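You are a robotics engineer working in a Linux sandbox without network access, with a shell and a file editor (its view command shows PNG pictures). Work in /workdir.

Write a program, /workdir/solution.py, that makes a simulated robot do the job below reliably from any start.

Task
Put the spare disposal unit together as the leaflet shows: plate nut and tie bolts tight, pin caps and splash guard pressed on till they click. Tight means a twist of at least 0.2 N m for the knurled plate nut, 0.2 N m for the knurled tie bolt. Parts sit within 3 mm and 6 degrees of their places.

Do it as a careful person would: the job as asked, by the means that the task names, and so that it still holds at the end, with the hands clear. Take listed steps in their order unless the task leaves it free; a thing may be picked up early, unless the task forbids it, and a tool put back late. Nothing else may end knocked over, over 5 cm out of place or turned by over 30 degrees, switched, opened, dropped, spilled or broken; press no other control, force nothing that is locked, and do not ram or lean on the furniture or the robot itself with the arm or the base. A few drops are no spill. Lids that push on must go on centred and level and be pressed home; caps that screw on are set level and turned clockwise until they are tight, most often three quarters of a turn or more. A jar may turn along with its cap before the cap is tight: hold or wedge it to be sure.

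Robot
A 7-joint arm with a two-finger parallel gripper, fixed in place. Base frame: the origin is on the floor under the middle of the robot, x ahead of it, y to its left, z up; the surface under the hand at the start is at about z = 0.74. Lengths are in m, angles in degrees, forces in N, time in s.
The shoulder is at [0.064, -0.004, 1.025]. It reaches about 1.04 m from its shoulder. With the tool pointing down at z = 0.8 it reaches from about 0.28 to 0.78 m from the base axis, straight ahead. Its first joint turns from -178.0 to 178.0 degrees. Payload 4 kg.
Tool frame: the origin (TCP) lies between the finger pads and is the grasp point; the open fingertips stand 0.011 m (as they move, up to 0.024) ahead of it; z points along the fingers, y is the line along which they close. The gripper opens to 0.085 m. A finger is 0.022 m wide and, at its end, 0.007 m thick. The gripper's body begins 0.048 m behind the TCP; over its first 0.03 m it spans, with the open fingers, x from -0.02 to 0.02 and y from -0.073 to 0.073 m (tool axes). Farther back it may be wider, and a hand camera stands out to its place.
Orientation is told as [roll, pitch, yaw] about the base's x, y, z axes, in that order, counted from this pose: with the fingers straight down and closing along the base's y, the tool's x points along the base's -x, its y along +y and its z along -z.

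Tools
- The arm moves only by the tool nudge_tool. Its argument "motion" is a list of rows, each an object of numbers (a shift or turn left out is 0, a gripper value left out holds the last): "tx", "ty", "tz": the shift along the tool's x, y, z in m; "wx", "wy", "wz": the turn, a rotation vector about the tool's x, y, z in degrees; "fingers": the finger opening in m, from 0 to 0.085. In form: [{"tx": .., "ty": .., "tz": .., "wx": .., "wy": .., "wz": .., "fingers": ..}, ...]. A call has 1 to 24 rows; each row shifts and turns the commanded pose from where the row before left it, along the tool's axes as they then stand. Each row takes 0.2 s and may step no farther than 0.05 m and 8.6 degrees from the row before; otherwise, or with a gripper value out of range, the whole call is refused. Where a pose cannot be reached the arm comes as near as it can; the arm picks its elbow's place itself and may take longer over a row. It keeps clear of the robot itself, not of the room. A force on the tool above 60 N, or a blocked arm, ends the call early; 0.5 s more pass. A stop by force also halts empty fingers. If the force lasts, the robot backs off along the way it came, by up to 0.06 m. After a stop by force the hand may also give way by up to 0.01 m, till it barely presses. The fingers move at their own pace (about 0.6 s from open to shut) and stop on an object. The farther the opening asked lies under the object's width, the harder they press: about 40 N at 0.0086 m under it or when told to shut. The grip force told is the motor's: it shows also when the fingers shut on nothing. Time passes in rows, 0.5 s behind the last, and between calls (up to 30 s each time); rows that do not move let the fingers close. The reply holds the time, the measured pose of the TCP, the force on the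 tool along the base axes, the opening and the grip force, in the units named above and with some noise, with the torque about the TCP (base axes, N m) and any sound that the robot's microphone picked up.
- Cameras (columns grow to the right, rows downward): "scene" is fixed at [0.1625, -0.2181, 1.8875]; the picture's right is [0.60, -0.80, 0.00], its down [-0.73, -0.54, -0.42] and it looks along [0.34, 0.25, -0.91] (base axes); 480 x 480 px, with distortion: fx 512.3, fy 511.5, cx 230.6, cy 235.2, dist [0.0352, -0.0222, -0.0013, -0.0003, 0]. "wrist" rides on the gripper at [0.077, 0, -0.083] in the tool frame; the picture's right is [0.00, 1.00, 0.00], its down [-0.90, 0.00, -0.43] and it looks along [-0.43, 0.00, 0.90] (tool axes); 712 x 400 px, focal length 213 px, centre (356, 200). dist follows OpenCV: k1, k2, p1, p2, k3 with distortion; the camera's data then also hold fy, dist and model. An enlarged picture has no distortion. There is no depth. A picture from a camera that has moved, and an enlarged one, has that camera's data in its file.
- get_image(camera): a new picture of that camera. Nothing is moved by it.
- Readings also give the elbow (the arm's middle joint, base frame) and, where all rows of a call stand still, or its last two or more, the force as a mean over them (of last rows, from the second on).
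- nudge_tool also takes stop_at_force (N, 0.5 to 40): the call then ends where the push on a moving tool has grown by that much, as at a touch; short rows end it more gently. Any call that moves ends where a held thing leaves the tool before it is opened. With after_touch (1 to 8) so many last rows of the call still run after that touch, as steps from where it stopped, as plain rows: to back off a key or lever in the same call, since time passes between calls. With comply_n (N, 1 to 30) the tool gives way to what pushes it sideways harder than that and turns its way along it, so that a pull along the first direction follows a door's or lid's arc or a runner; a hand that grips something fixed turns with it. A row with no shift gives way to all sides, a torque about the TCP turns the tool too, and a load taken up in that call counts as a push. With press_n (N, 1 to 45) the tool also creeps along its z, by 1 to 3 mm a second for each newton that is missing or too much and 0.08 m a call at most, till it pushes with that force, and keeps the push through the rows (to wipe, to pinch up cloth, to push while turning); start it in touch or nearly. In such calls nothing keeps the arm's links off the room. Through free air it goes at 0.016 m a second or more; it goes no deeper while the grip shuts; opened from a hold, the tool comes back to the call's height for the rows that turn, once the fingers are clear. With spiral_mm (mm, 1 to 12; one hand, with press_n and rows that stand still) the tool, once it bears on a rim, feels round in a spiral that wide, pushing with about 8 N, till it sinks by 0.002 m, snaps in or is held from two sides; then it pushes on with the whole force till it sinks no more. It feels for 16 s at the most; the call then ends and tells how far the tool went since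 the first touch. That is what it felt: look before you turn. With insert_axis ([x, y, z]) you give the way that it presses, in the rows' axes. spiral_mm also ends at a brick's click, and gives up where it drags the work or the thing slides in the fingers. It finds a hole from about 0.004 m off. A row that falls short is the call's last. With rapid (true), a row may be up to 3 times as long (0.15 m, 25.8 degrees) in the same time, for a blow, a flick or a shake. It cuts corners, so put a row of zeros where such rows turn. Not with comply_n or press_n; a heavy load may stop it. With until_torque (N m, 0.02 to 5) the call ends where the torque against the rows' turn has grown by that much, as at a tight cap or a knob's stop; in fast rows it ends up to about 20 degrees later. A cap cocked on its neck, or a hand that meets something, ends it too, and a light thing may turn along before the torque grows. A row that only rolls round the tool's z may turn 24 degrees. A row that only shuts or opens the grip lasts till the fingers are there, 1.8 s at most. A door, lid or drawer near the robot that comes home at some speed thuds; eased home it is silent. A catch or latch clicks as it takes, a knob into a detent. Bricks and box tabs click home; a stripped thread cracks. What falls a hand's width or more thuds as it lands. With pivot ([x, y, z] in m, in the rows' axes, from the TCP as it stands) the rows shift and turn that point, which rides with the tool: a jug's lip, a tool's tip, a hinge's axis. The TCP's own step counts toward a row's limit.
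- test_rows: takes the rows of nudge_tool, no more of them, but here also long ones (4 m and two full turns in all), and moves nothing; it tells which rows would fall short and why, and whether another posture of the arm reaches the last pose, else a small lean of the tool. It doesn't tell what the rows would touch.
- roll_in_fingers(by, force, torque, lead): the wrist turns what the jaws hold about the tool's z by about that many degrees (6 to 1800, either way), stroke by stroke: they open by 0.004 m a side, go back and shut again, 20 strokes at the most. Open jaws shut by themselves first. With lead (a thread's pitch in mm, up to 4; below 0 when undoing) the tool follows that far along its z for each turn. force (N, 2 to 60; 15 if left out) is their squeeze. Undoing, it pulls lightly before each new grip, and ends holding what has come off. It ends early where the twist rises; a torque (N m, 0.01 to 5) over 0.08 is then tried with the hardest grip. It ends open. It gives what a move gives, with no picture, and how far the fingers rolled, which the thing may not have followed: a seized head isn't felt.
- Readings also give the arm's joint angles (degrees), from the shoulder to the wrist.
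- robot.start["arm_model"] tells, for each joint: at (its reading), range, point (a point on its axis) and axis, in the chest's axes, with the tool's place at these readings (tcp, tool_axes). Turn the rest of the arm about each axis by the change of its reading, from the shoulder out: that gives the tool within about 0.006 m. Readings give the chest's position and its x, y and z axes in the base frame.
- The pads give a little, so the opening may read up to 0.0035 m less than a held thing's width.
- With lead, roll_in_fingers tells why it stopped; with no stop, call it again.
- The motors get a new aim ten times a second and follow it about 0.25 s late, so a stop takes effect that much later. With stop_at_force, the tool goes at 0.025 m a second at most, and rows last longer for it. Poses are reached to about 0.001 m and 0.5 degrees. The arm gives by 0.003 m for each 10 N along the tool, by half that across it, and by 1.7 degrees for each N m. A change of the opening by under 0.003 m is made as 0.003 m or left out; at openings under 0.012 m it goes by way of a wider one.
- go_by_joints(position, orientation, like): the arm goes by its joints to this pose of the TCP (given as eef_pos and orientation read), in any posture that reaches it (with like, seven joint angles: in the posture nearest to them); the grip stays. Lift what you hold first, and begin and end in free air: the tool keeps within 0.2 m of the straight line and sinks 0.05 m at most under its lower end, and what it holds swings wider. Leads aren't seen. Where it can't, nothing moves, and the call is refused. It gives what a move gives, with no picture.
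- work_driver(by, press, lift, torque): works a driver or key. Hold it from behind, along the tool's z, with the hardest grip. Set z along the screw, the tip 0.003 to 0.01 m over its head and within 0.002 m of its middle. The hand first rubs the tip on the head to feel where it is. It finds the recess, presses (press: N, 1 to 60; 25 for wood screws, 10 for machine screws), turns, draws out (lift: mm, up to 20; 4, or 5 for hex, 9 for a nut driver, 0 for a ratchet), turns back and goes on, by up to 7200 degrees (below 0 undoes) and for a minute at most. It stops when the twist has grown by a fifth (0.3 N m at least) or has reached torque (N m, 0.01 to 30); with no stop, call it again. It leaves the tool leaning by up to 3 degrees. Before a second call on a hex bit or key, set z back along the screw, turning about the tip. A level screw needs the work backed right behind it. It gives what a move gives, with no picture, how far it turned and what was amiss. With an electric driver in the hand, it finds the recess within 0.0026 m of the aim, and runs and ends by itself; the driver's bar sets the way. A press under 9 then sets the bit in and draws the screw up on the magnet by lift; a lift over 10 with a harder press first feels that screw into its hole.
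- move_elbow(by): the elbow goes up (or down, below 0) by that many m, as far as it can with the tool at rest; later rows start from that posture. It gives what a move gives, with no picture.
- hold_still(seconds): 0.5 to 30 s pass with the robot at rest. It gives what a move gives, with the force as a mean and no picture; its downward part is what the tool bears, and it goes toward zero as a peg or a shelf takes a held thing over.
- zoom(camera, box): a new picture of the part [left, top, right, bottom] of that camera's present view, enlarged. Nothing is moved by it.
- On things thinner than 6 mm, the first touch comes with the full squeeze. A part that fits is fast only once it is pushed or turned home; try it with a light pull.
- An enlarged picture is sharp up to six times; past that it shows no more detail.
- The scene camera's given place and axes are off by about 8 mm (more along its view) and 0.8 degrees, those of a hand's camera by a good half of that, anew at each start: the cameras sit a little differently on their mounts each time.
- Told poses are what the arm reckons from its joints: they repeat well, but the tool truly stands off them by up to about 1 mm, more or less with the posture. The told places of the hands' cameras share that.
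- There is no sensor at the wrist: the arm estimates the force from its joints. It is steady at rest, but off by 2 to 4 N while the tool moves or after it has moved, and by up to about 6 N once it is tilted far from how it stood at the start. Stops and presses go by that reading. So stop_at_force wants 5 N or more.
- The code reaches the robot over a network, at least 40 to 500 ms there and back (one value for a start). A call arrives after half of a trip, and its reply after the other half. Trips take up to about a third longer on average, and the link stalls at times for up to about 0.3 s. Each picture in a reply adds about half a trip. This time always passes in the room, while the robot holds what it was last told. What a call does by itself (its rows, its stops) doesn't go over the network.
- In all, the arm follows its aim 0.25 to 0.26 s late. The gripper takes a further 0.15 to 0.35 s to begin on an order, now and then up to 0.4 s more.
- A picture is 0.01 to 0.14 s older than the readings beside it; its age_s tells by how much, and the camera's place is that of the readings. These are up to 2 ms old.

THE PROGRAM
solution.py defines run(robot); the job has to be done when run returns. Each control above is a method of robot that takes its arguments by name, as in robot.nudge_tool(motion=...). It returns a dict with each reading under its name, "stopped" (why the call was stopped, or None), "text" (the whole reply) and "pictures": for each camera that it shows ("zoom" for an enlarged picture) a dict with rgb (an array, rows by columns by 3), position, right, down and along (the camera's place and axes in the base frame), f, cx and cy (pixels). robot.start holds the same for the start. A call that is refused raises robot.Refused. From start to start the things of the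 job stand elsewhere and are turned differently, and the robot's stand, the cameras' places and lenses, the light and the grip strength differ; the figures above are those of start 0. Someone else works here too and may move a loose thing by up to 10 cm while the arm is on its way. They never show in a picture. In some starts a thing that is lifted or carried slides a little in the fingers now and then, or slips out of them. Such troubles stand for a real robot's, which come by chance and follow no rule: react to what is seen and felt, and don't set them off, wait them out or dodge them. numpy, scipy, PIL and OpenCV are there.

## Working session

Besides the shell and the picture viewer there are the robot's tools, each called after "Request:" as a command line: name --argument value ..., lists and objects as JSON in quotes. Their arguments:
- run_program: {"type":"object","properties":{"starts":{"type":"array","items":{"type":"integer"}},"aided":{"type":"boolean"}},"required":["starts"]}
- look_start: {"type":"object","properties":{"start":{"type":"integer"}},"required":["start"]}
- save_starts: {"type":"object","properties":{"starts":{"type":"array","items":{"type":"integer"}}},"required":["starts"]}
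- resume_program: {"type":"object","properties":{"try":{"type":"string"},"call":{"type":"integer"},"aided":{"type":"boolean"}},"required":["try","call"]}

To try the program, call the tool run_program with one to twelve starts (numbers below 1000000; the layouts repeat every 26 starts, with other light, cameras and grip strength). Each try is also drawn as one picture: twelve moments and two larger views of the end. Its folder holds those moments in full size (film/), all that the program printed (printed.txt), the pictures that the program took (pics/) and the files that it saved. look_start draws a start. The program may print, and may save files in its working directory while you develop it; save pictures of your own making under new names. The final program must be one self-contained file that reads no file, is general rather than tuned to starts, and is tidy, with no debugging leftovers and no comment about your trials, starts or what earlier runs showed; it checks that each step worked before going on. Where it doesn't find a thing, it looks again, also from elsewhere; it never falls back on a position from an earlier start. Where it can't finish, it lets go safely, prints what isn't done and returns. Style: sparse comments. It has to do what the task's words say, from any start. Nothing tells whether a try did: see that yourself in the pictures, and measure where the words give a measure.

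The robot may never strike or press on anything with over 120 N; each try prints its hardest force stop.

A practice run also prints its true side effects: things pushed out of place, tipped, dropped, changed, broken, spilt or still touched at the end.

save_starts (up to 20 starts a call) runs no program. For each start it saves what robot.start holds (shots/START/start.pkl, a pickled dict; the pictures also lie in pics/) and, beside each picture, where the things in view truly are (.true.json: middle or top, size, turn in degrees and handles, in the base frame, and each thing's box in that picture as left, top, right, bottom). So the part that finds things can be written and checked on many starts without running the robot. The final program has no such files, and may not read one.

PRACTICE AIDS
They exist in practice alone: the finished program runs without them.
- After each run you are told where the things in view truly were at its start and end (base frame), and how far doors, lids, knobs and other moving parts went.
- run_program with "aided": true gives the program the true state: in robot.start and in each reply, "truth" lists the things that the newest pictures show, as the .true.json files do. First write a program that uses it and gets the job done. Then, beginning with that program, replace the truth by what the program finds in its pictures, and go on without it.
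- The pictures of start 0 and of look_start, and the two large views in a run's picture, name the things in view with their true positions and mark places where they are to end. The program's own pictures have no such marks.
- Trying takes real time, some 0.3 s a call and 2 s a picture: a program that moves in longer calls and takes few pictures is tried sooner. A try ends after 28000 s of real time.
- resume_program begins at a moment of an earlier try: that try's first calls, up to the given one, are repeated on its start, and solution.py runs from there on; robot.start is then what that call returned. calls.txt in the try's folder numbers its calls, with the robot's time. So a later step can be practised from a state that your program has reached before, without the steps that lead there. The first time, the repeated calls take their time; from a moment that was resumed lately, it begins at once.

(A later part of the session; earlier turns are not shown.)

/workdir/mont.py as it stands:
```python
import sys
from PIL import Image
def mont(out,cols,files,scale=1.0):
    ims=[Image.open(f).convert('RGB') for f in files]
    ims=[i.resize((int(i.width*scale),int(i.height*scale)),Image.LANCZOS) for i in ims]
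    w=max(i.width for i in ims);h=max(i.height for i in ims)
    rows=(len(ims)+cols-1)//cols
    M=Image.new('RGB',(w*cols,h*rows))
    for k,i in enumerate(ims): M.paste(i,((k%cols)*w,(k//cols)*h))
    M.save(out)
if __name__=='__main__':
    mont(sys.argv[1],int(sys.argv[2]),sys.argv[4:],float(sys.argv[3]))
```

View /tmp/a.png

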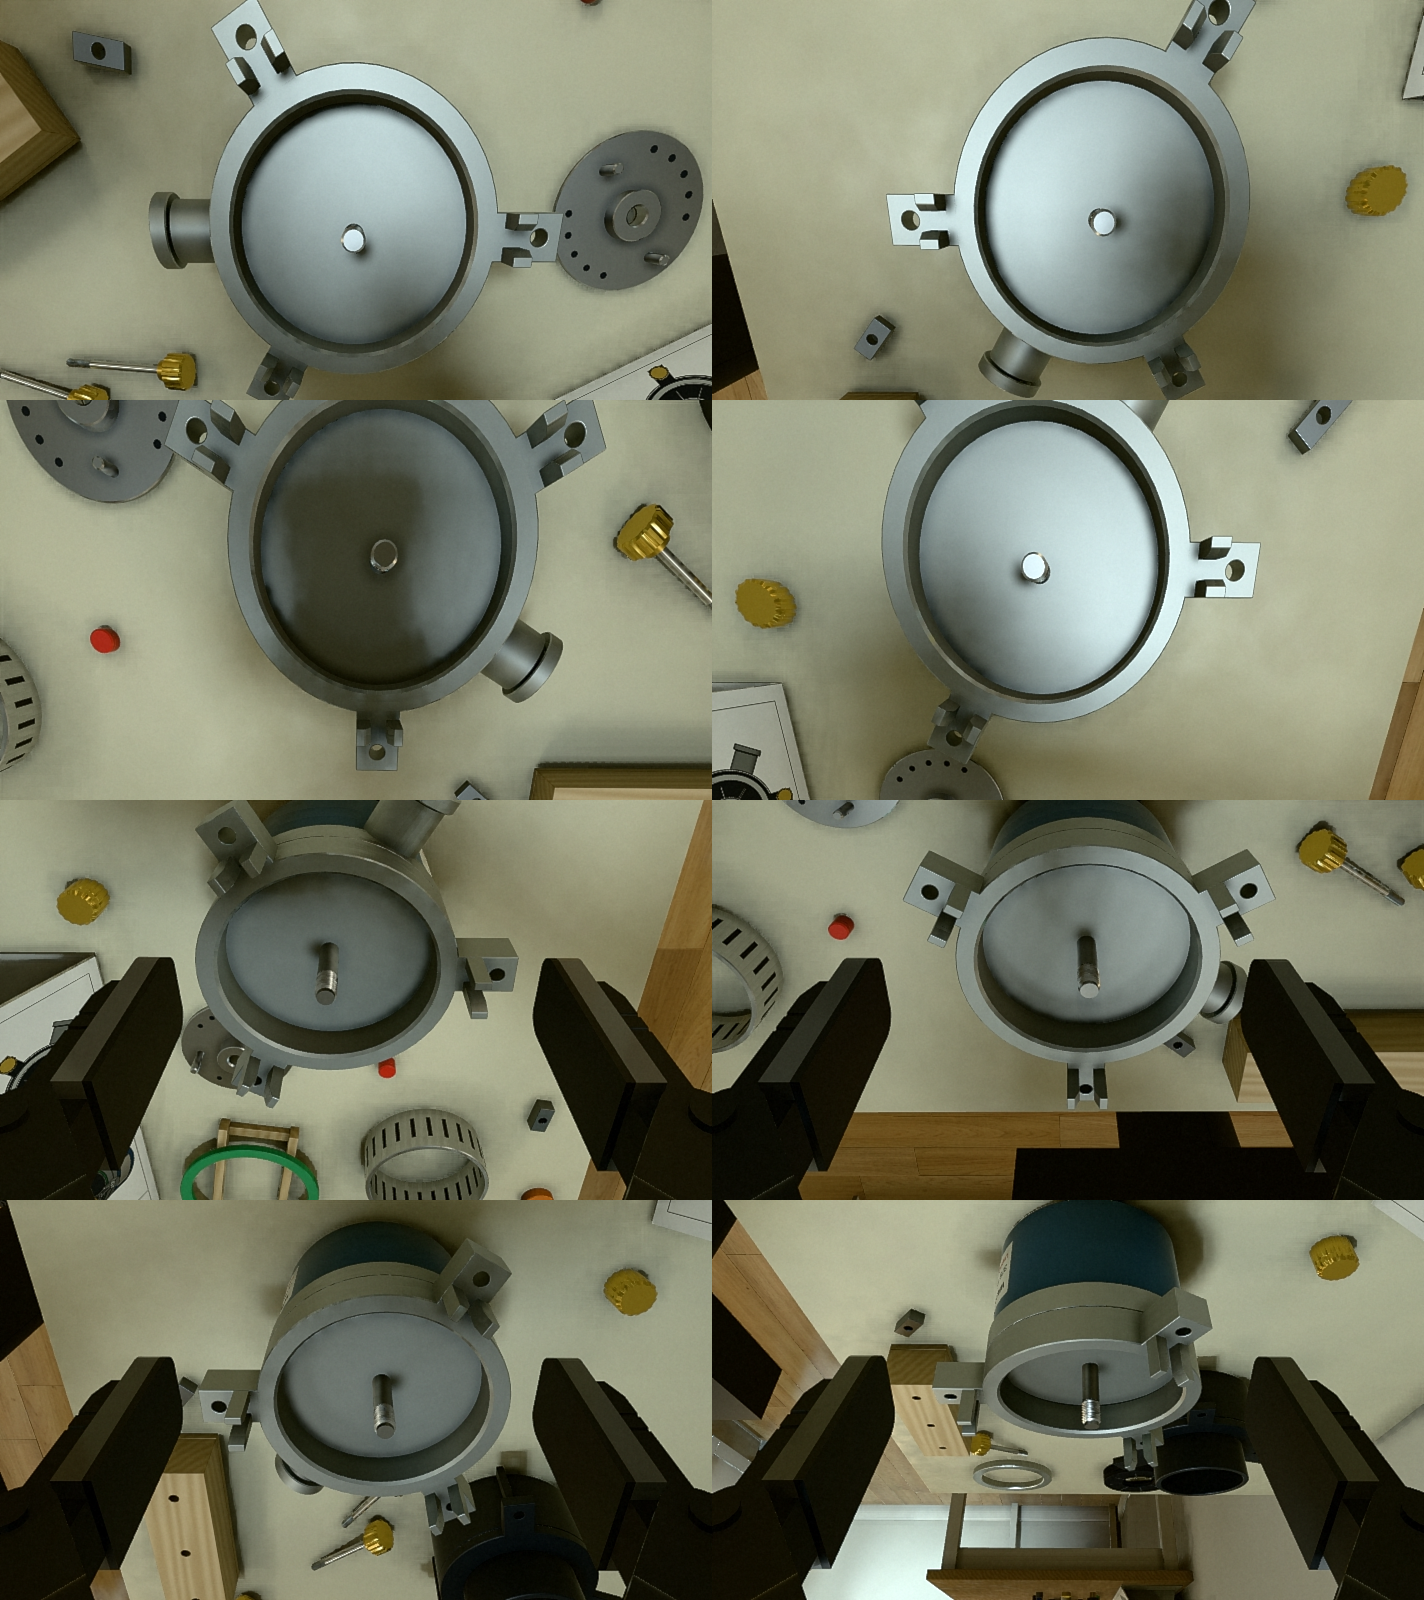

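```bash
cd /workdir; cat > dev/exp2.py <<'E'
import time, pickle
import numpy as np
from scipy.spatial.transform import Rotation as Rot
R0=np.diag([-1.,1,-1])
def pose(p,R):
    T=np.eye(4);T[:3,:3]=R;T[:3,3]=p;return T
def rz(a): return Rot.from_euler('z',a,degrees=True).as_matrix()
def rv(v): return Rot.from_rotvec(v,degrees=True).as_matrix()
class A:
    def __init__(s,robot):
        s.r=robot;s.last=robot.start;s.log=[];s.C=s.T;s.out=open('out.txt','w')
        m=robot.start['arm_model'];s.q0=np.array(m['at']);s.ax=np.array(m['axis']);s.ax/=np.linalg.norm(s.ax,axis=1)[:,None];s.pt=np.array(m['point'])+robot.start['chest position']
        s.T0=s.T
    def fk(s,q):
        T=np.eye(4);A=[];P=[]
        for a,p,d in zip(s.ax,s.pt,q-s.q0):
            A.append(T[:3,:3]@a);P.append(T[:3,:3]@p+T[:3,3])
            R=rv(a*d);T=T@pose(p-R@p,R)
        return T@s.T0,np.array(A),np.array(P)
    def ik(s,G):
        q=np.array([np.degrees(np.arctan2(G[1,3],G[0,3]-.06)),35,0,85,0,60,0.])
        for i in range(60):
            T,A,P=s.fk(q)
            e=np.r_[G[:3,3]-T[:3,3],Rot.from_matrix(G[:3,:3]@T[:3,:3].T).as_rotvec()]
            J=np.vstack([np.cross(A,T[:3,3]-P).T,A.T]);J[:,2]=0
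            d=np.degrees(J.T@np.linalg.solve(J@J.T+1e-5*np.eye(6),e));q+=d*min(1,20/(np.abs(d).max()+1e-9))
        return (q+180)%360-180
    @property
    def T(s): return pose(s.last['eef_pos'],Rot.from_euler('xyz',s.last['orientation'],degrees=True).as_matrix()@R0)
    def rep(s,n,G,t0):
        print(n,'err',np.round((s.T[:3,3]-G[:3,3])*1000,1),np.round(Rot.from_matrix(s.T[:3,:3]@G[:3,:3].T).as_rotvec(degrees=True),2),s.last['joint angles'],s.last['force'],s.last['stopped'],s.last['clock'],round(time.time()-t0,2),file=s.out,flush=True)
    def go(s,G):
        t0=time.time()
        s.last=s.r.go_by_joints(position=G[:3,3].tolist(),orientation=Rot.from_matrix(G[:3,:3]@R0).as_euler('xyz',degrees=True).tolist(),like=s.ik(G).tolist())
        s.C=G;s.rep('go',G,t0)
    def hold(s):
        t0=time.time();s.last=s.r.hold_still(seconds=0.5);s.rep('  hold',s.C,t0)
    def move(s,G,**k):
        T=s.C
        w=Rot.from_matrix(T[:3,:3].T@G[:3,:3]).as_rotvec(degrees=True);d=G[:3,3]-T[:3,3]
        n=int(max(np.linalg.norm(w)/8,np.linalg.norm(d)/.045))+1
        rows=[];R=T[:3,:3]
        for i in range(n):
            t=R.T@d/n;R=R@rv(w/n)
            rows.append(dict(zip(['tx','ty','tz','wx','wy','wz'],map(float,[*t,*(w/n)]))))
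        t0=time.time()
        s.last=s.r.nudge_tool(motion=rows,**k);s.C=G
        s.rep('move %s'%np.round(d*1000,1),G,t0)
    def zoom(s,name,P,z):
        T=s.T;c=T@np.array([.077,0,-.083,1]);q=T[:3,:3].T@(np.array(P)-c[:3])
        al=q@[-.43,0,.9027];u=356+213.4*q[1]/al;v=200+213.4*(q@[-.9027,0,-.43])/al
        w,h=356/z,200/z
        u=np.clip(u,w,712-w);v=np.clip(v,h,400-h)
        r=s.r.zoom(camera='wrist',box=[float(x) for x in (u-w,v-h,u+w,v+h)])
        s.log.append((name,T,r['pictures']['zoom'],s.last['grip_width']))
def run(robot):
    a=A(robot)
    def vp(P,yaw,dist,tilt=0,off=0):
        R=rz(yaw)@R0@rv([0,tilt,0])
        d=R@np.array([-np.sin(np.radians(off)),0,np.cos(np.radians(off))])
        c=np.array(P)-d*dist
        return pose(c-R@[.077,0,-.083],R)
    def up(G,z=1.0):
        G=G.copy();G[2,3]=max(G[2,3],z);return G
    def view(name,P,yaw,dist,z,tilt=0,off=0):
        G=vp(P,yaw,dist,tilt,off)
        if a.C[2,3]<1.0: a.move(up(a.C))
        a.go(up(G))
        if G[2,3]<1.0: a.move(G)
        a.hold()
        a.zoom(name,P,z)
    M=[.5,.145,.85]
    view('motor',M,-90,.16,2.0,0,28)
    for d in [(.3,0,0),(.3,0,0),(.3,0,0),(-.3,0,0),(-.3,0,0),(-.3,0,0),(0,.3,0),(0,.3,0),(0,-.3,0),(0,-.3,0),(0,0,10),(0,0,-10),(0,0,10),(0,0,-10),(10,0,0),(-10,0,0),(0,10,0),(0,-10,0),(0,0,0)]:
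        G=a.C.copy();G[:3,3]+=np.array(d)/1000;a.move(G);a.hold()
    view('motor',M,-180,.16,2.0,0,28)
    view('motor',M,-270,.16,2.0,0,28)
    view('motor',M,-20,.16,2.0,0,28)
    view('motor',M,-90,.16,2.0,28,28)
    view('motor',M,-90,.16,2.0,-25,28)
    view('motor',M,-270,.16,2.0,-25,28)
    view('motor',M,-270,.26,3.0,28,28)
    for t in robot.start['truth']:
        if 'motor' in t['name']: continue
        P=t['centre'];s=max(t['size'])
        az=np.degrees(np.arctan2(P[1],P[0]))
        dist=.17 if s<.15 else .24
        z=min(6,330/213*dist/s)
        view(t['name'],P,az+90,dist,z,0,12)
        view(t['name'],P,az-90,dist+.03,z,0,35)
        if np.hypot(*P[:2])>.6: view(t['name'],P,az+25,dist+.12,min(6,z*1.7),-25,35)
    pickle.dump(a.log,open('log.pkl','wb'))
E
cp dev/exp2.py solution.py
```

```text
(no output)
```

Request:
run_program --starts '[0]' --aided true

```text
start 0: the program crashed; ended at 280 s after 137 calls; force stops 0; side effects: none; picture: runs/004_start0/film.png
truly, at the start (base frame, m): shaft seal middle [0.337, 0.489, 0.744], turned 115.0 degrees; turning plate middle [0.603, 0.298, 0.751], turned -171.0 degrees; swivel lug middle [0.382, 0.075, 0.745], turned -40.0 degrees; swivel lug middle [0.354, 0.37, 0.745], turned -10.0 degrees; slotted ring middle [0.451, 0.419, 0.757], turned 179.0 degrees; green gasket middle [0.605, 0.46, 0.755], turned -100.0 degrees; black hopper middle [0.637, -0.054, 0.783], turned -172.0 degrees; mounting ring middle [0.435, -0.316, 0.744], turned -5.0 degrees; knurled plate nut middle [0.691, 0.164, 0.75], turned 135.0 degrees; splash guard middle [0.613, -0.303, 0.748], turned 148.0 degrees; red pin cap middle [0.486, 0.315, 0.745], turned -180.0 degrees; red pin cap middle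 [0.43, 0.537, 0.745], turned 90.0 degrees; knurled tie bolt middle [0.506, -0.093, 0.748], turned 137.0 degrees; knurled tie bolt middle [0.525, -0.03, 0.748], turned -25.0 degrees; knurled tie bolt middle [0.432, -0.198, 0.748], turned -140.0 degrees; disposal unit motor middle [0.511, 0.145, 0.802], turned -90.0 degrees
truly, at the end (base frame, m): shaft seal middle [0.337, 0.489, 0.744], turned 115.0 degrees; turning plate middle [0.603, 0.298, 0.751], turned -171.0 degrees; swivel lug middle [0.382, 0.075, 0.745], turned -40.0 degrees; swivel lug middle [0.354, 0.37, 0.745], turned -10.0 degrees; slotted ring middle [0.451, 0.419, 0.757], turned 179.0 degrees; green gasket middle [0.605, 0.46, 0.755], turned -100.0 degrees; black hopper middle [0.637, -0.054, 0.783], turned -172.0 degrees; mounting ring middle [0.435, -0.316, 0.744], turned -5.0 degrees; knurled plate nut middle [0.691, 0.164, 0.75], turned 135.0 degrees; splash guard middle [0.613, -0.303, 0.748], turned 148.0 degrees; red pin cap middle [0.486, 0.315, 0.745], turned -180.0 degrees; red pin cap middle [0.43, 0.537, 0.745], turned 90.0 degrees; knurled tie bolt middle [0.506, -0.093, 0.748], turned 137.0 degrees; knurled tie bolt middle [0.525, -0.03, 0.748], turned -25.0 degrees; knurled tie bolt middle [0.432, -0.198, 0.748], turned -140.0 degrees; disposal unit motor middle [0.511, 0.145, 0.802], turned -90.0 degrees
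Traceback (most recent call last):
  File "solution.py", line 89, in run
    view(t['name'],P,az+90,dist,z,0,12)
    ~~~~^^^^^^^^^^^^^^^^^^^^^^^^^^^^^^^
  File "solution.py", line 68, in view
    a.go(up(G))
    ~~~~^^^^^^^
  File "solution.py", line 34, in go
    s.last=s.r.go_by_joints(position=G[:3,3].tolist(),orientation=Rot.from_matrix(G[:3,:3]@R0).as_euler('xyz',degrees=True).tolist(),like=s.ik(G).tolist())
           ~~~~~~~~~~~~~~~~^^^^^^^^^^^^^^^^^^^^^^^^^^^^^^^^^^^^^^^^^^^^^^^^^^^^^^^^^^^^^^^^^^^^^^^^^^^^^^^^^^^^^^^^^^^^^^^^^^^^^^^^^^^^^^^^^^^^^^^^^^^^^^^^
Refused: it found no way there; nothing moved
```

```bash
cd /workdir; head -58 runs/004_start0/out.txt | sed -e 's/None//' | cut -c1-175; tail -5 runs/004_start0/out.txt;  ls runs/004_start0/pics/*zoom.png | wc -l
```

```text
go err [ 0.  -0.3 -0.2] [ 0.   0.2 -0.1] [18.2, 23.3, 0.6, 85.6, -0.3, 71.3, 72.4] [-0.9, 0.6, 0.7]  4.1 1.37
move [  0.    0.  -91.7] err [ 0.  -0.  -0.1] [-0.   0.2 -0. ] [17.8, 28.8, -0.1, 95.2, 0.0, 56.2, 72.1] [0.3, -0.6, 1.2]  5.3 0.55
  hold err [-0.1 -0.   0. ] [-0.   0.1 -0. ] [17.8, 28.8, -0.1, 95.3, 0.0, 56.1, 72.2] [0.3, -0.6, 0.9]  6.5 0.77
move [0.3 0.  0. ] err [-0.4 -0.  -0.1] [-0.   0.1 -0. ] [17.8, 28.8, -0.1, 95.3, 0.0, 56.1, 72.2] [0.2, -0.6, 0.9]  7.7 0.37
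  hold err [-0.4 -0.  -0.1] [-0.   0.1 -0. ] [17.8, 28.8, -0.1, 95.3, 0.0, 56.1, 72.2] [0.3, -0.6, 0.9]  8.8 0.41
move [0.3 0.  0. ] err [-0.7 -0.  -0.1] [-0.   0.1 -0. ] [17.8, 28.8, -0.1, 95.3, 0.0, 56.1, 72.2] [0.3, -0.6, 0.9]  9.8 0.35
  hold err [0.  0.5 0. ] [-0.   0.1 -0. ] [17.8, 28.9, -0.1, 95.1, 0.0, 56.1, 72.1] [0.2, -0.7, 0.6]  10.9 0.4
move [0.3 0.  0. ] err [-0.2  0.6  0. ] [-0.   0.1 -0. ] [17.8, 28.9, -0.1, 95.1, 0.0, 56.1, 72.1] [0.2, -0.7, 0.7]  11.8 0.66
  hold err [-0.2  0.6  0. ] [-0.   0.1 -0. ] [17.8, 28.9, -0.1, 95.1, 0.0, 56.1, 72.1] [0.2, -0.7, 0.7]  13.0 0.55
move [-0.3  0.   0. ] err [0.  0.6 0. ] [-0.   0.1 -0. ] [17.8, 28.9, -0.1, 95.1, 0.0, 56.1, 72.1] [0.1, -0.7, 0.7]  13.9 0.43
  hold err [0.  0.6 0. ] [-0.   0.1 -0. ] [17.8, 28.9, -0.1, 95.1, 0.0, 56.1, 72.1] [0.2, -0.7, 0.7]  15.1 0.39
move [-0.3  0.   0. ] err [0.4 0.6 0. ] [-0.   0.1 -0. ] [17.8, 28.9, -0.1, 95.1, 0.0, 56.1, 72.1] [0.1, -0.7, 0.7]  16.0 0.36
  hold err [0.3 0.6 0. ] [-0.   0.1 -0. ] [17.8, 28.9, -0.1, 95.1, 0.0, 56.1, 72.1] [0.1, -0.7, 0.7]  17.2 0.68
move [-0.3  0.   0. ] err [-0.2 -0.2  0. ] [-0.   0.1 -0. ] [17.7, 28.7, -0.1, 95.3, 0.0, 56.1, 72.2] [0.3, -0.6, 0.9]  18.1 0.31
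  hold err [-0.2 -0.2 -0.1] [-0.   0.1 -0. ] [17.7, 28.8, -0.1, 95.3, 0.0, 56.1, 72.2] [0.3, -0.6, 0.8]  19.3 0.4
move [0.  0.3 0. ] err [-0.3 -0.4 -0.1] [-0.   0.1 -0. ] [17.7, 28.8, -0.1, 95.3, 0.0, 56.1, 72.2] [0.3, -0.6, 0.9]  20.2 0.35
  hold err [-0.3 -0.4 -0.1] [-0.   0.1 -0. ] [17.7, 28.8, -0.1, 95.3, 0.0, 56.1, 72.2] [0.3, -0.6, 0.8]  21.3 0.39
move [0.  0.3 0. ] err [-0.2 -0.8 -0.1] [-0.   0.1 -0. ] [17.7, 28.8, -0.1, 95.3, 0.0, 56.1, 72.2] [0.3, -0.6, 0.7]  22.2 0.68
  hold err [-0.3 -0.8 -0.1] [-0.   0.1 -0. ] [17.7, 28.8, -0.1, 95.3, 0.0, 56.1, 72.2] [0.3, -0.5, 0.7]  23.4 0.5
move [ 0.  -0.3  0. ] err [-0.2 -0.5 -0.1] [-0.   0.1 -0. ] [17.7, 28.8, -0.1, 95.3, 0.0, 56.1, 72.2] [0.3, -0.5, 0.8]  24.2 0.35
  hold err [-0.2 -0.5 -0.1] [-0.   0.1 -0. ] [17.7, 28.8, -0.1, 95.3, 0.0, 56.1, 72.2] [0.3, -0.6, 0.7]  25.4 0.42
move [ 0.  -0.3  0. ] err [-0.3 -0.2 -0.1] [-0.   0.1 -0. ] [17.7, 28.8, -0.1, 95.3, 0.0, 56.1, 72.2] [0.3, -0.5, 0.8]  26.4 0.37
  hold err [-0.2 -0.1 -0.1] [-0.   0.1 -0. ] [17.7, 28.8, -0.1, 95.3, 0.0, 56.1, 72.2] [0.4, -0.6, 0.7]  27.5 0.69
move [ 0.  0. 10.] err [-0.4 -0.2  0.4] [-0.   0.1 -0. ] [17.7, 27.9, -0.2, 94.4, 0.1, 57.7, 72.1] [0.3, -0.6, -0.3]  28.4 0.46
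  hold err [-0.4 -0.2  0.3] [-0.   0.1 -0. ] [17.7, 28.0, -0.2, 94.4, 0.1, 57.7, 72.1] [0.3, -0.5, -0.3]  29.6 0.44
move [  0.   0. -10.] err [-0.1  0.1 -0.4] [-0.   0.2 -0. ] [17.6, 28.8, -0.3, 95.2, 0.1, 56.1, 72.1] [0.4, 0.7, 0.1]  30.5 0.37
  hold err [0.  0.2 0.1] [-0.   0.1 -0. ] [17.6, 28.8, -0.3, 95.2, 0.1, 56.1, 72.1] [0.4, 0.8, 0.1]  31.7 0.46
move [ 0.  0. 10.] err [-0.3 -0.3  0.1] [0. 0. 0.] [17.6, 27.9, -0.3, 94.5, 0.1, 57.6, 72.1] [0.3, 0.6, -1.1]  32.6 0.59
  hold err [-0.4 -0.3 -0.4] [-0.   0.1 -0. ] [17.6, 28.0, -0.3, 94.5, 0.1, 57.6, 72.1] [0.3, 0.7, -1.0]  33.8 0.39
move [  0.   0. -10.] err [-0.4 -0.1  0.2] [-0.   0.1 -0. ] [17.6, 28.7, -0.4, 95.2, 0.2, 56.2, 72.0] [0.6, 0.8, 0.3]  34.7 0.4
  hold err [-0.5 -0.1  0.2] [-0.   0.1 -0. ] [17.5, 28.7, -0.4, 95.3, 0.2, 56.1, 72.0] [0.6, 0.8, 0.3]  35.9 0.51
move [10.  0.  0.] err [ 0.   0.3 -0.6] [-0.   0.1 -0. ] [17.2, 29.9, -0.4, 93.3, 0.2, 56.9, 72.3] [-0.4, 1.4, 0.8]  36.8 0.47
  hold err [-0.1  0.4 -0.5] [-0.   0.1 -0. ] [17.2, 29.9, -0.4, 93.3, 0.2, 56.8, 72.3] [-0.4, 1.4, 0.8]  38.0 0.67
move [-10.   0.   0.] err [ 0.2  0.4 -0.1] [0. 0. 0.] [17.5, 28.8, -0.5, 95.2, 0.3, 56.0, 71.9] [-0.1, 0.8, -0.5]  38.9 0.39
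  hold err [ 0.2  0.4 -0.3] [-0.   0.1 -0. ] [17.5, 28.8, -0.5, 95.2, 0.3, 56.1, 71.9] [0.0, 0.8, -0.5]  40.1 0.46
move [ 0. 10.  0.] err [-0.4  0.2  0. ] [-0.   0.1  0.1] [18.6, 29.1, -0.7, 94.7, 0.4, 56.3, 70.6] [0.3, -0.1, 0.5]  41.0 0.47
  hold err [ 0.   0.3 -0.1] [-0.   0.1 -0. ] [18.6, 29.2, -0.7, 94.6, 0.4, 56.3, 70.7] [0.3, -0.2, 0.5]  42.3 0.55
move [  0. -10.   0.] err [ 0.  -0.4 -0.4] [0.1 0.1 0. ] [17.3, 28.8, -0.7, 95.3, 0.3, 56.0, 71.9] [0.6, 1.8, 0.5]  43.2 0.69
  hold err [-0.1 -0.3 -0.4] [-0.   0.1 -0. ] [17.4, 28.8, -0.7, 95.2, 0.4, 56.0, 71.9] [0.6, 1.8, 0.4]  44.4 0.62
move [0. 0. 0.] err [-0.1 -0.3 -0.4] [-0.   0.1 -0. ] [17.4, 28.8, -0.7, 95.2, 0.4, 56.0, 71.9] [0.6, 1.8, 0.4]  45.3 0.48
  hold err [-0.1 -0.3 -0.4] [-0.   0.1 -0. ] [17.4, 28.8, -0.7, 95.2, 0.4, 56.0, 71.9] [0.6, 1.8, 0.5]  46.5 0.51
move [ 0.   0.  91.7] err [-0.6 -0.   0.9] [0. 0. 0.] [17.0, 23.1, -1.3, 85.8, 0.5, 71.1, 71.7] [-0.1, -0.6, 0.5]  47.8 0.53
go err [-0.1  0.   0. ] [ 0.1 -0.  -0.2] [18.8, 22.9, 1.1, 86.2, -0.5, 70.9, -17.9] [0.5, 0.9, 1.2]  53.2 2.38
move [  0.    0.  -91.7] err [0.3 0.3 0.3] [ 0.1 -0.  -0.1] [18.7, 28.6, 0.8, 95.5, -0.6, 56.0, -17.7] [-0.6, -0.2, -0.2]  54.5 0.98
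  hold err [-0.   0.2  0.1] [ 0.1 -0.  -0.1] [18.7, 28.5, 0.8, 95.6, -0.6, 55.8, -17.8] [-0.5, -0.2, -0.4]  55.7 0.44
move [ 0.   0.  91.7] err [-0.5  0.3  0.1] [ 0.1 -0.1 -0.1] [18.7, 22.8, 0.9, 86.3, -0.4, 70.8, -17.9] [0.4, -0.3, 0.0]  57.2 0.64
go err [-0.7 -0.1 -0.1] [-0.1 -0.2  0. ] [19.8, 23.1, 2.0, 85.9, -0.7, 70.9, -107.7] [-1.6, -0.9, 0.9]  62.6 1.92
move [  0.    0.  -91.7] err [-0.2  0.  -0.3] [-0.1 -0.1  0. ] [19.9, 28.8, 2.2, 95.3, -1.2, 55.9, -107.2] [-0.4, 0.7, 1.1]  64.0 0.83
  hold err [-0.4 -0.1  0.2] [-0.1 -0.1  0. ] [19.9, 28.7, 2.2, 95.3, -1.2, 55.9, -107.3] [-0.3, 0.8, 1.1]  65.2 0.52
move [ 0.   0.  91.7] err [-0.1  0.   0. ] [-0.1 -0.2  0. ] [20.4, 23.1, 2.9, 85.8, -1.1, 71.0, -107.3] [-1.4, 0.7, 0.0]  66.9 0.57
go err [0.1 0.  0. ] [ 0.22  0.03 -0.  ] [17.2, 23.4, -0.9, 85.5, 0.1, 71.1, 141.9] [0.2, 0.0, 1.8]  80.3 5.32
move [  0.    0.  -91.7] err [-0.5  0.  -0.3] [ 0.22  0.03 -0.  ] [18.0, 28.9, 0.3, 95.0, -0.4, 56.1, 142.5] [-0.6, -0.4, 0.6]  81.6 1.13
  hold err [-0.7 -0.1 -0.3] [ 0.22  0.03 -0.  ] [18.0, 28.9, 0.2, 95.1, -0.4, 55.9, 142.4] [-0.6, -0.3, 0.7]  82.8 0.64
move [ 0.   0.  91.7] err [-0.1 -0.1  0.1] [ 0.09 -0.03 -0.1 ] [17.3, 23.4, -0.8, 85.4, 0.3, 71.1, 141.8] [-0.4, -0.1, -0.6]  84.4 0.69
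go err [-0.1 -0.2 -0.3] [ 0.1  -0.09 -0.15] [-4.5, 22.3, -0.6, 94.5, -30.2, 68.2, 106.5] [0.0, 1.7, -1.5]  87.1 1.34
move [  0.    0.  -99.4] err [ 0.7 -0.3 -0.5] [ 0.2  -0.09  0.05] [-6.3, 30.4, -3.0, 102.9, -33.7, 53.8, 115.6] [0.8, 0.6, -0.9]  88.4 0.75
  hold err [-0.4 -0.3 -0.3] [ 0.1  -0.09  0.05] [-6.2, 30.2, -3.0, 103.1, -33.7, 53.7, 115.6] [0.3, 0.4, -0.7]  89.5 0.58
move [ 0.   0.  99.4] err [ 0.  -0.5  0.2] [ 0.   -0.18 -0.09] [-5.7, 22.3, -2.2, 94.4, -29.5, 67.9, 106.0] [1.5, 0.2, -1.1]  91.3 0.7
move [  0.    0.  162.2] err [0.2 0.1 0.6] [ 0.06 -0.21  0.01] [50.3, 39.0, -0.7, 58.7, 0.6, 82.1, 81.9] [-0.8, -0.1, 1.3] None 263.4 0.8
go err [0.3 0.  0. ] [ 0.08 -0.33  0.28] [32.7, 7.9, 3.8, 113.0, -24.4, 41.6, -124.8] [0.3, 1.0, 0.6] None 274.8 4.42
move [   0.     0.  -140.7] err [-0.1 -0.6  0.2] [-0.22 -0.01 -0.14] [19.8, 24.4, -12.5, 125.3, -42.2, 14.4, -102.9] [-0.2, 0.1, 0.0] None 276.2 0.84
  hold err [-0.2 -0.5  0.5] [-0.13 -0.05 -0.14] [19.8, 24.3, -12.5, 125.3, -42.3, 14.4, -102.9] [-0.3, 0.2, -0.1] None 277.5 0.47
move [  0.    0.  140.7] err [-0.  -0.5 -0.7] [-0.22 -0.01 -0.24] [31.7, 8.0, 2.5, 112.9, -23.6, 41.6, -126.2] [0.0, -0.1, 0.3] None 279.3 0.77
20
```

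```bash
cd /workdir; python3 - <<'E'
s=open('dev/exp2.py').read()
i=s.index("    M=[.5,.145,.85]")
s=s[:i]+'''    def tv(*x):
        try: view(*x)
        except robot.Refused as e: print('refused',x[0])
    seen=set()
    for t in robot.start['truth']:
        if t['name'] in seen or any(k in t['name'] for k in ('motor','seal','lug','slotted','turning')): continue
        seen.add(t['name'])
        P=t['centre'];s=max(t['size'])
        az=np.degrees(np.arctan2(P[1],P[0]))
        dist=.17 if s<.15 else .24
        z=min(6,300/213*dist/s)
        tv(t['name'],P,az+180,dist,z,0,12)
        tv(t['name'],P,az-110,dist+.03,z,0,35)
        tv(t['name'],P,az-25,dist+.15,min(6,z*1.7),-25,35)
        if 'hopper' in t['name']:
            tv(t['name'],P,az+80,dist+.1,min(6,z*1.5),-25,35)
            tv(t['name'],P,az+150,dist+.05,min(6,z*1.3),0,40)
    G=vp([.80,.42,.88],0,.36,-35,25);a.move(up(a.C,1.05));a.go(G)
    for box in ([200,110,512,290],[240,110,360,180],[350,110,470,180],[240,170,360,240],[350,170,470,240],[240,230,360,300],[350,230,470,300]):
        robot.zoom(camera='wrist',box=box)
    pickle.dump(a.log,open('log.pkl','wb'))
'''
open('solution.py','w').write(s)
E
python3 mont.py /tmp/a.png 3 0.8 $(ls runs/004_start0/pics/*zoom.png | tail -12); cat runs/004_start0/pics/020_zoom.json
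```

```text
cat: runs/004_start0/pics/020_zoom.json: No such file or directory
```

View /tmp/a.png

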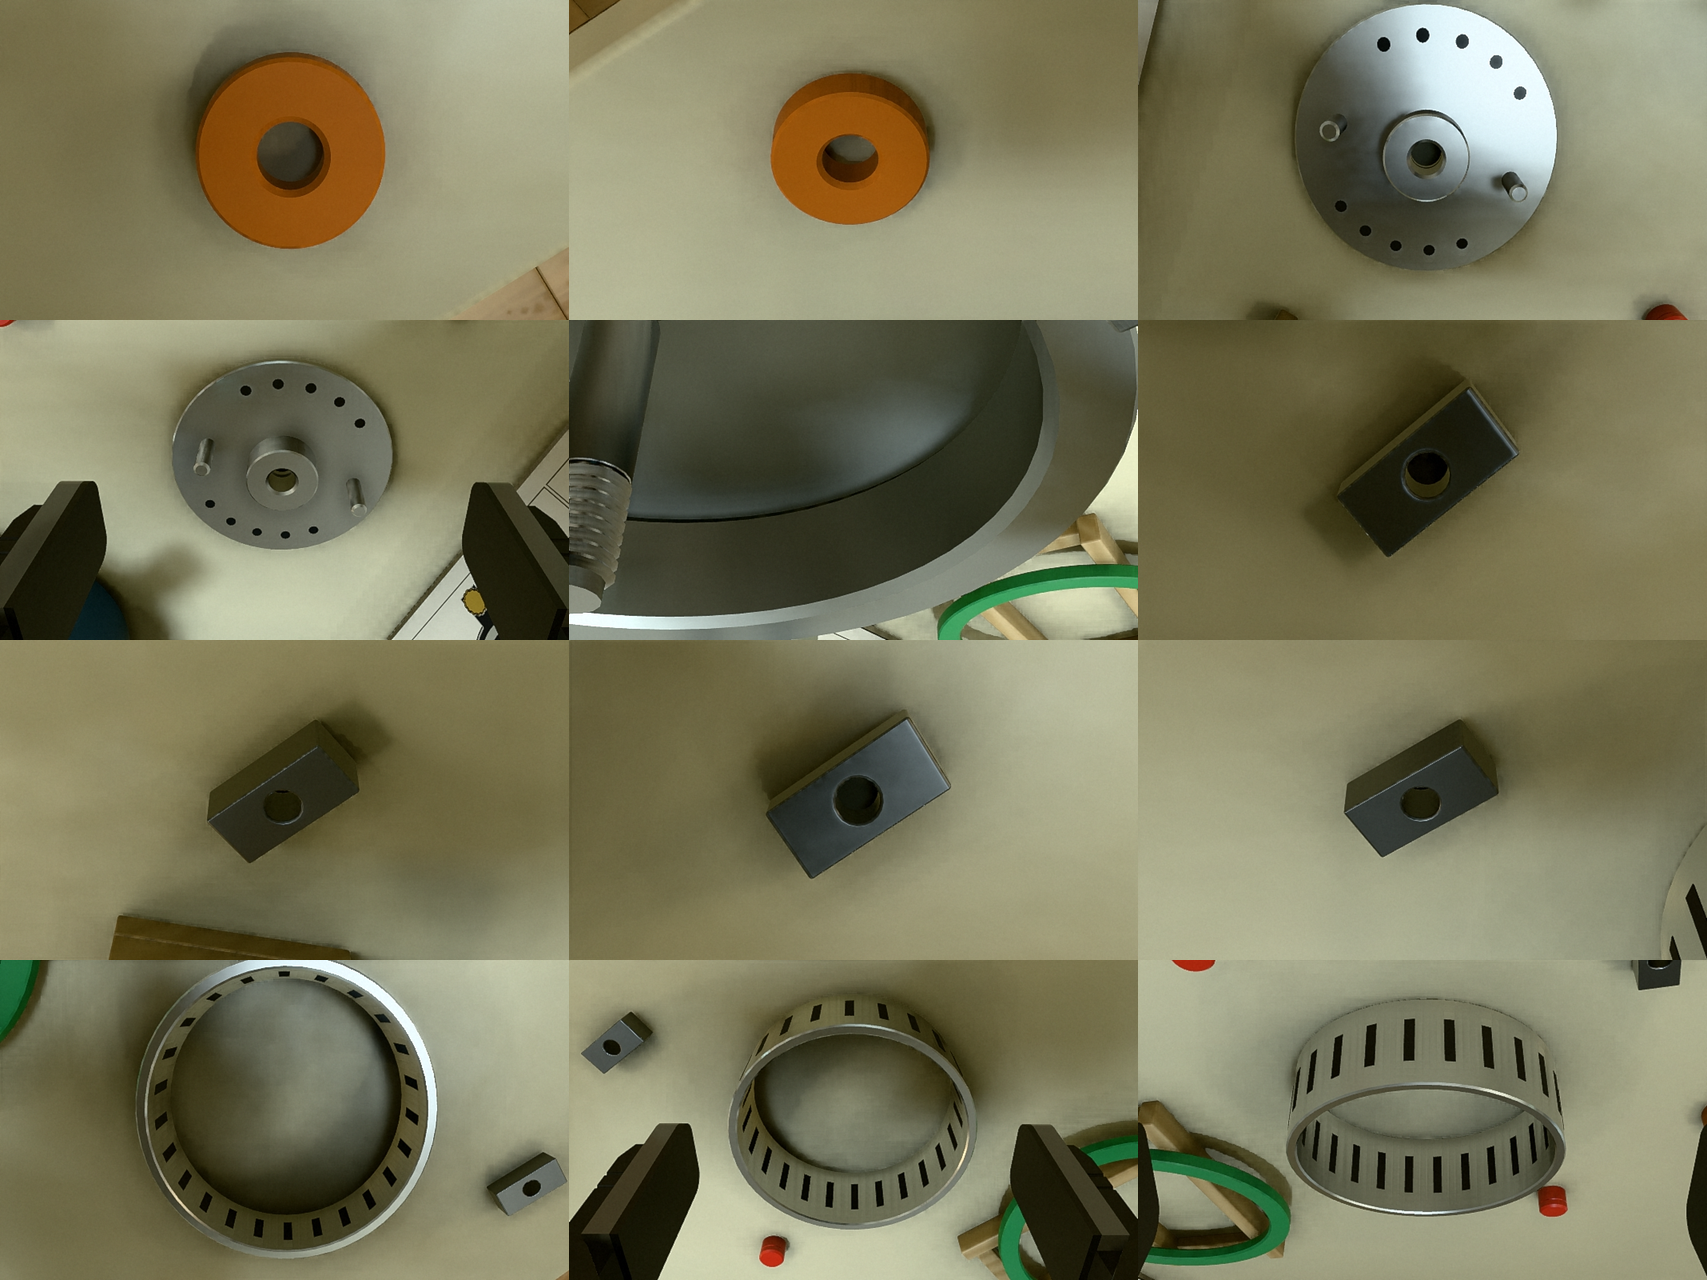

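Request:
run_program --starts '[0]' --aided true

```text
start 0: the program ran to its end; ended at 219 s after 119 calls; force stops 0; side effects: none; picture: runs/005_start0/film.png
truly, at the start (base frame, m): shaft seal middle [0.337, 0.489, 0.744], turned 115.0 degrees; turning plate middle [0.603, 0.298, 0.751], turned -171.0 degrees; swivel lug middle [0.382, 0.075, 0.745], turned -40.0 degrees; swivel lug middle [0.354, 0.37, 0.745], turned -10.0 degrees; slotted ring middle [0.451, 0.419, 0.757], turned 179.0 degrees; green gasket middle [0.605, 0.46, 0.755], turned -100.0 degrees; black hopper middle [0.637, -0.054, 0.783], turned -172.0 degrees; mounting ring middle [0.435, -0.316, 0.744], turned -5.0 degrees; knurled plate nut middle [0.691, 0.164, 0.75], turned 135.0 degrees; splash guard middle [0.613, -0.303, 0.748], turned 148.0 degrees; red pin cap middle [0.486, 0.315, 0.745], turned -180.0 degrees; red pin cap middle [0.43, 0.537, 0.745], turned 90.0 degrees; knurled tie bolt middle [0.506, -0.093, 0.748], turned 137.0 degrees; knurled tie bolt middle [0.525, -0.03, 0.748], turned -25.0 degrees; knurled tie bolt middle [0.432, -0.198, 0.748], turned -140.0 degrees; disposal unit motor middle [0.511, 0.145, 0.802], turned -90.0 degrees
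truly, at the end (base frame, m): turning plate middle [0.603, 0.298, 0.751], turned -171.0 degrees; swivel lug middle [0.382, 0.075, 0.745], turned -40.0 degrees; swivel lug middle [0.354, 0.37, 0.745], turned -10.0 degrees; slotted ring middle [0.451, 0.419, 0.757], turned 179.0 degrees; green gasket middle [0.605, 0.46, 0.755], turned -100.0 degrees; black hopper middle [0.637, -0.054, 0.783], turned -172.0 degrees; mounting ring middle [0.435, -0.316, 0.744], turned -5.0 degrees; knurled plate nut middle [0.691, 0.164, 0.75], turned 135.0 degrees; splash guard middle [0.613, -0.303, 0.748], turned 148.0 degrees; red pin cap middle [0.486, 0.315, 0.745], turned -180.0 degrees; red pin cap middle [0.43, 0.537, 0.745], turned 90.0 degrees; knurled tie bolt middle [0.506, -0.093, 0.748], turned 137.0 degrees; knurled tie bolt middle [0.525, -0.03, 0.748], turned -25.0 degrees; knurled tie bolt middle [0.432, -0.198, 0.748], turned -140.0 degrees; leaflet middle [0.792, 0.42, 0.873], turned -90.0 degrees; ring rest middle [0.605, 0.46, 0.746], turned -100.0 degrees
refused green gasket
```

```bash
cd /workdir; ls runs/005_start0/pics | tail -3; python3 mont.py /tmp/a.png 4 0.66 $(ls runs/005_start0/pics/*zoom.png | head -n -7);python3 - <<'E'
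from PIL import Image
import glob
fs=sorted(glob.glob('/workdir/runs/005_start0/pics/*zoom.png'))[-6:]
M=Image.new('RGB',(1424,1200))
for k,f in enumerate(fs): M.paste(Image.open(f),((k%2)*712,(k//2)*400))
M.rotate(180).save('/tmp/b.png')
E
```

```text
141_zoom.png
142_zoom.json
142_zoom.png
```

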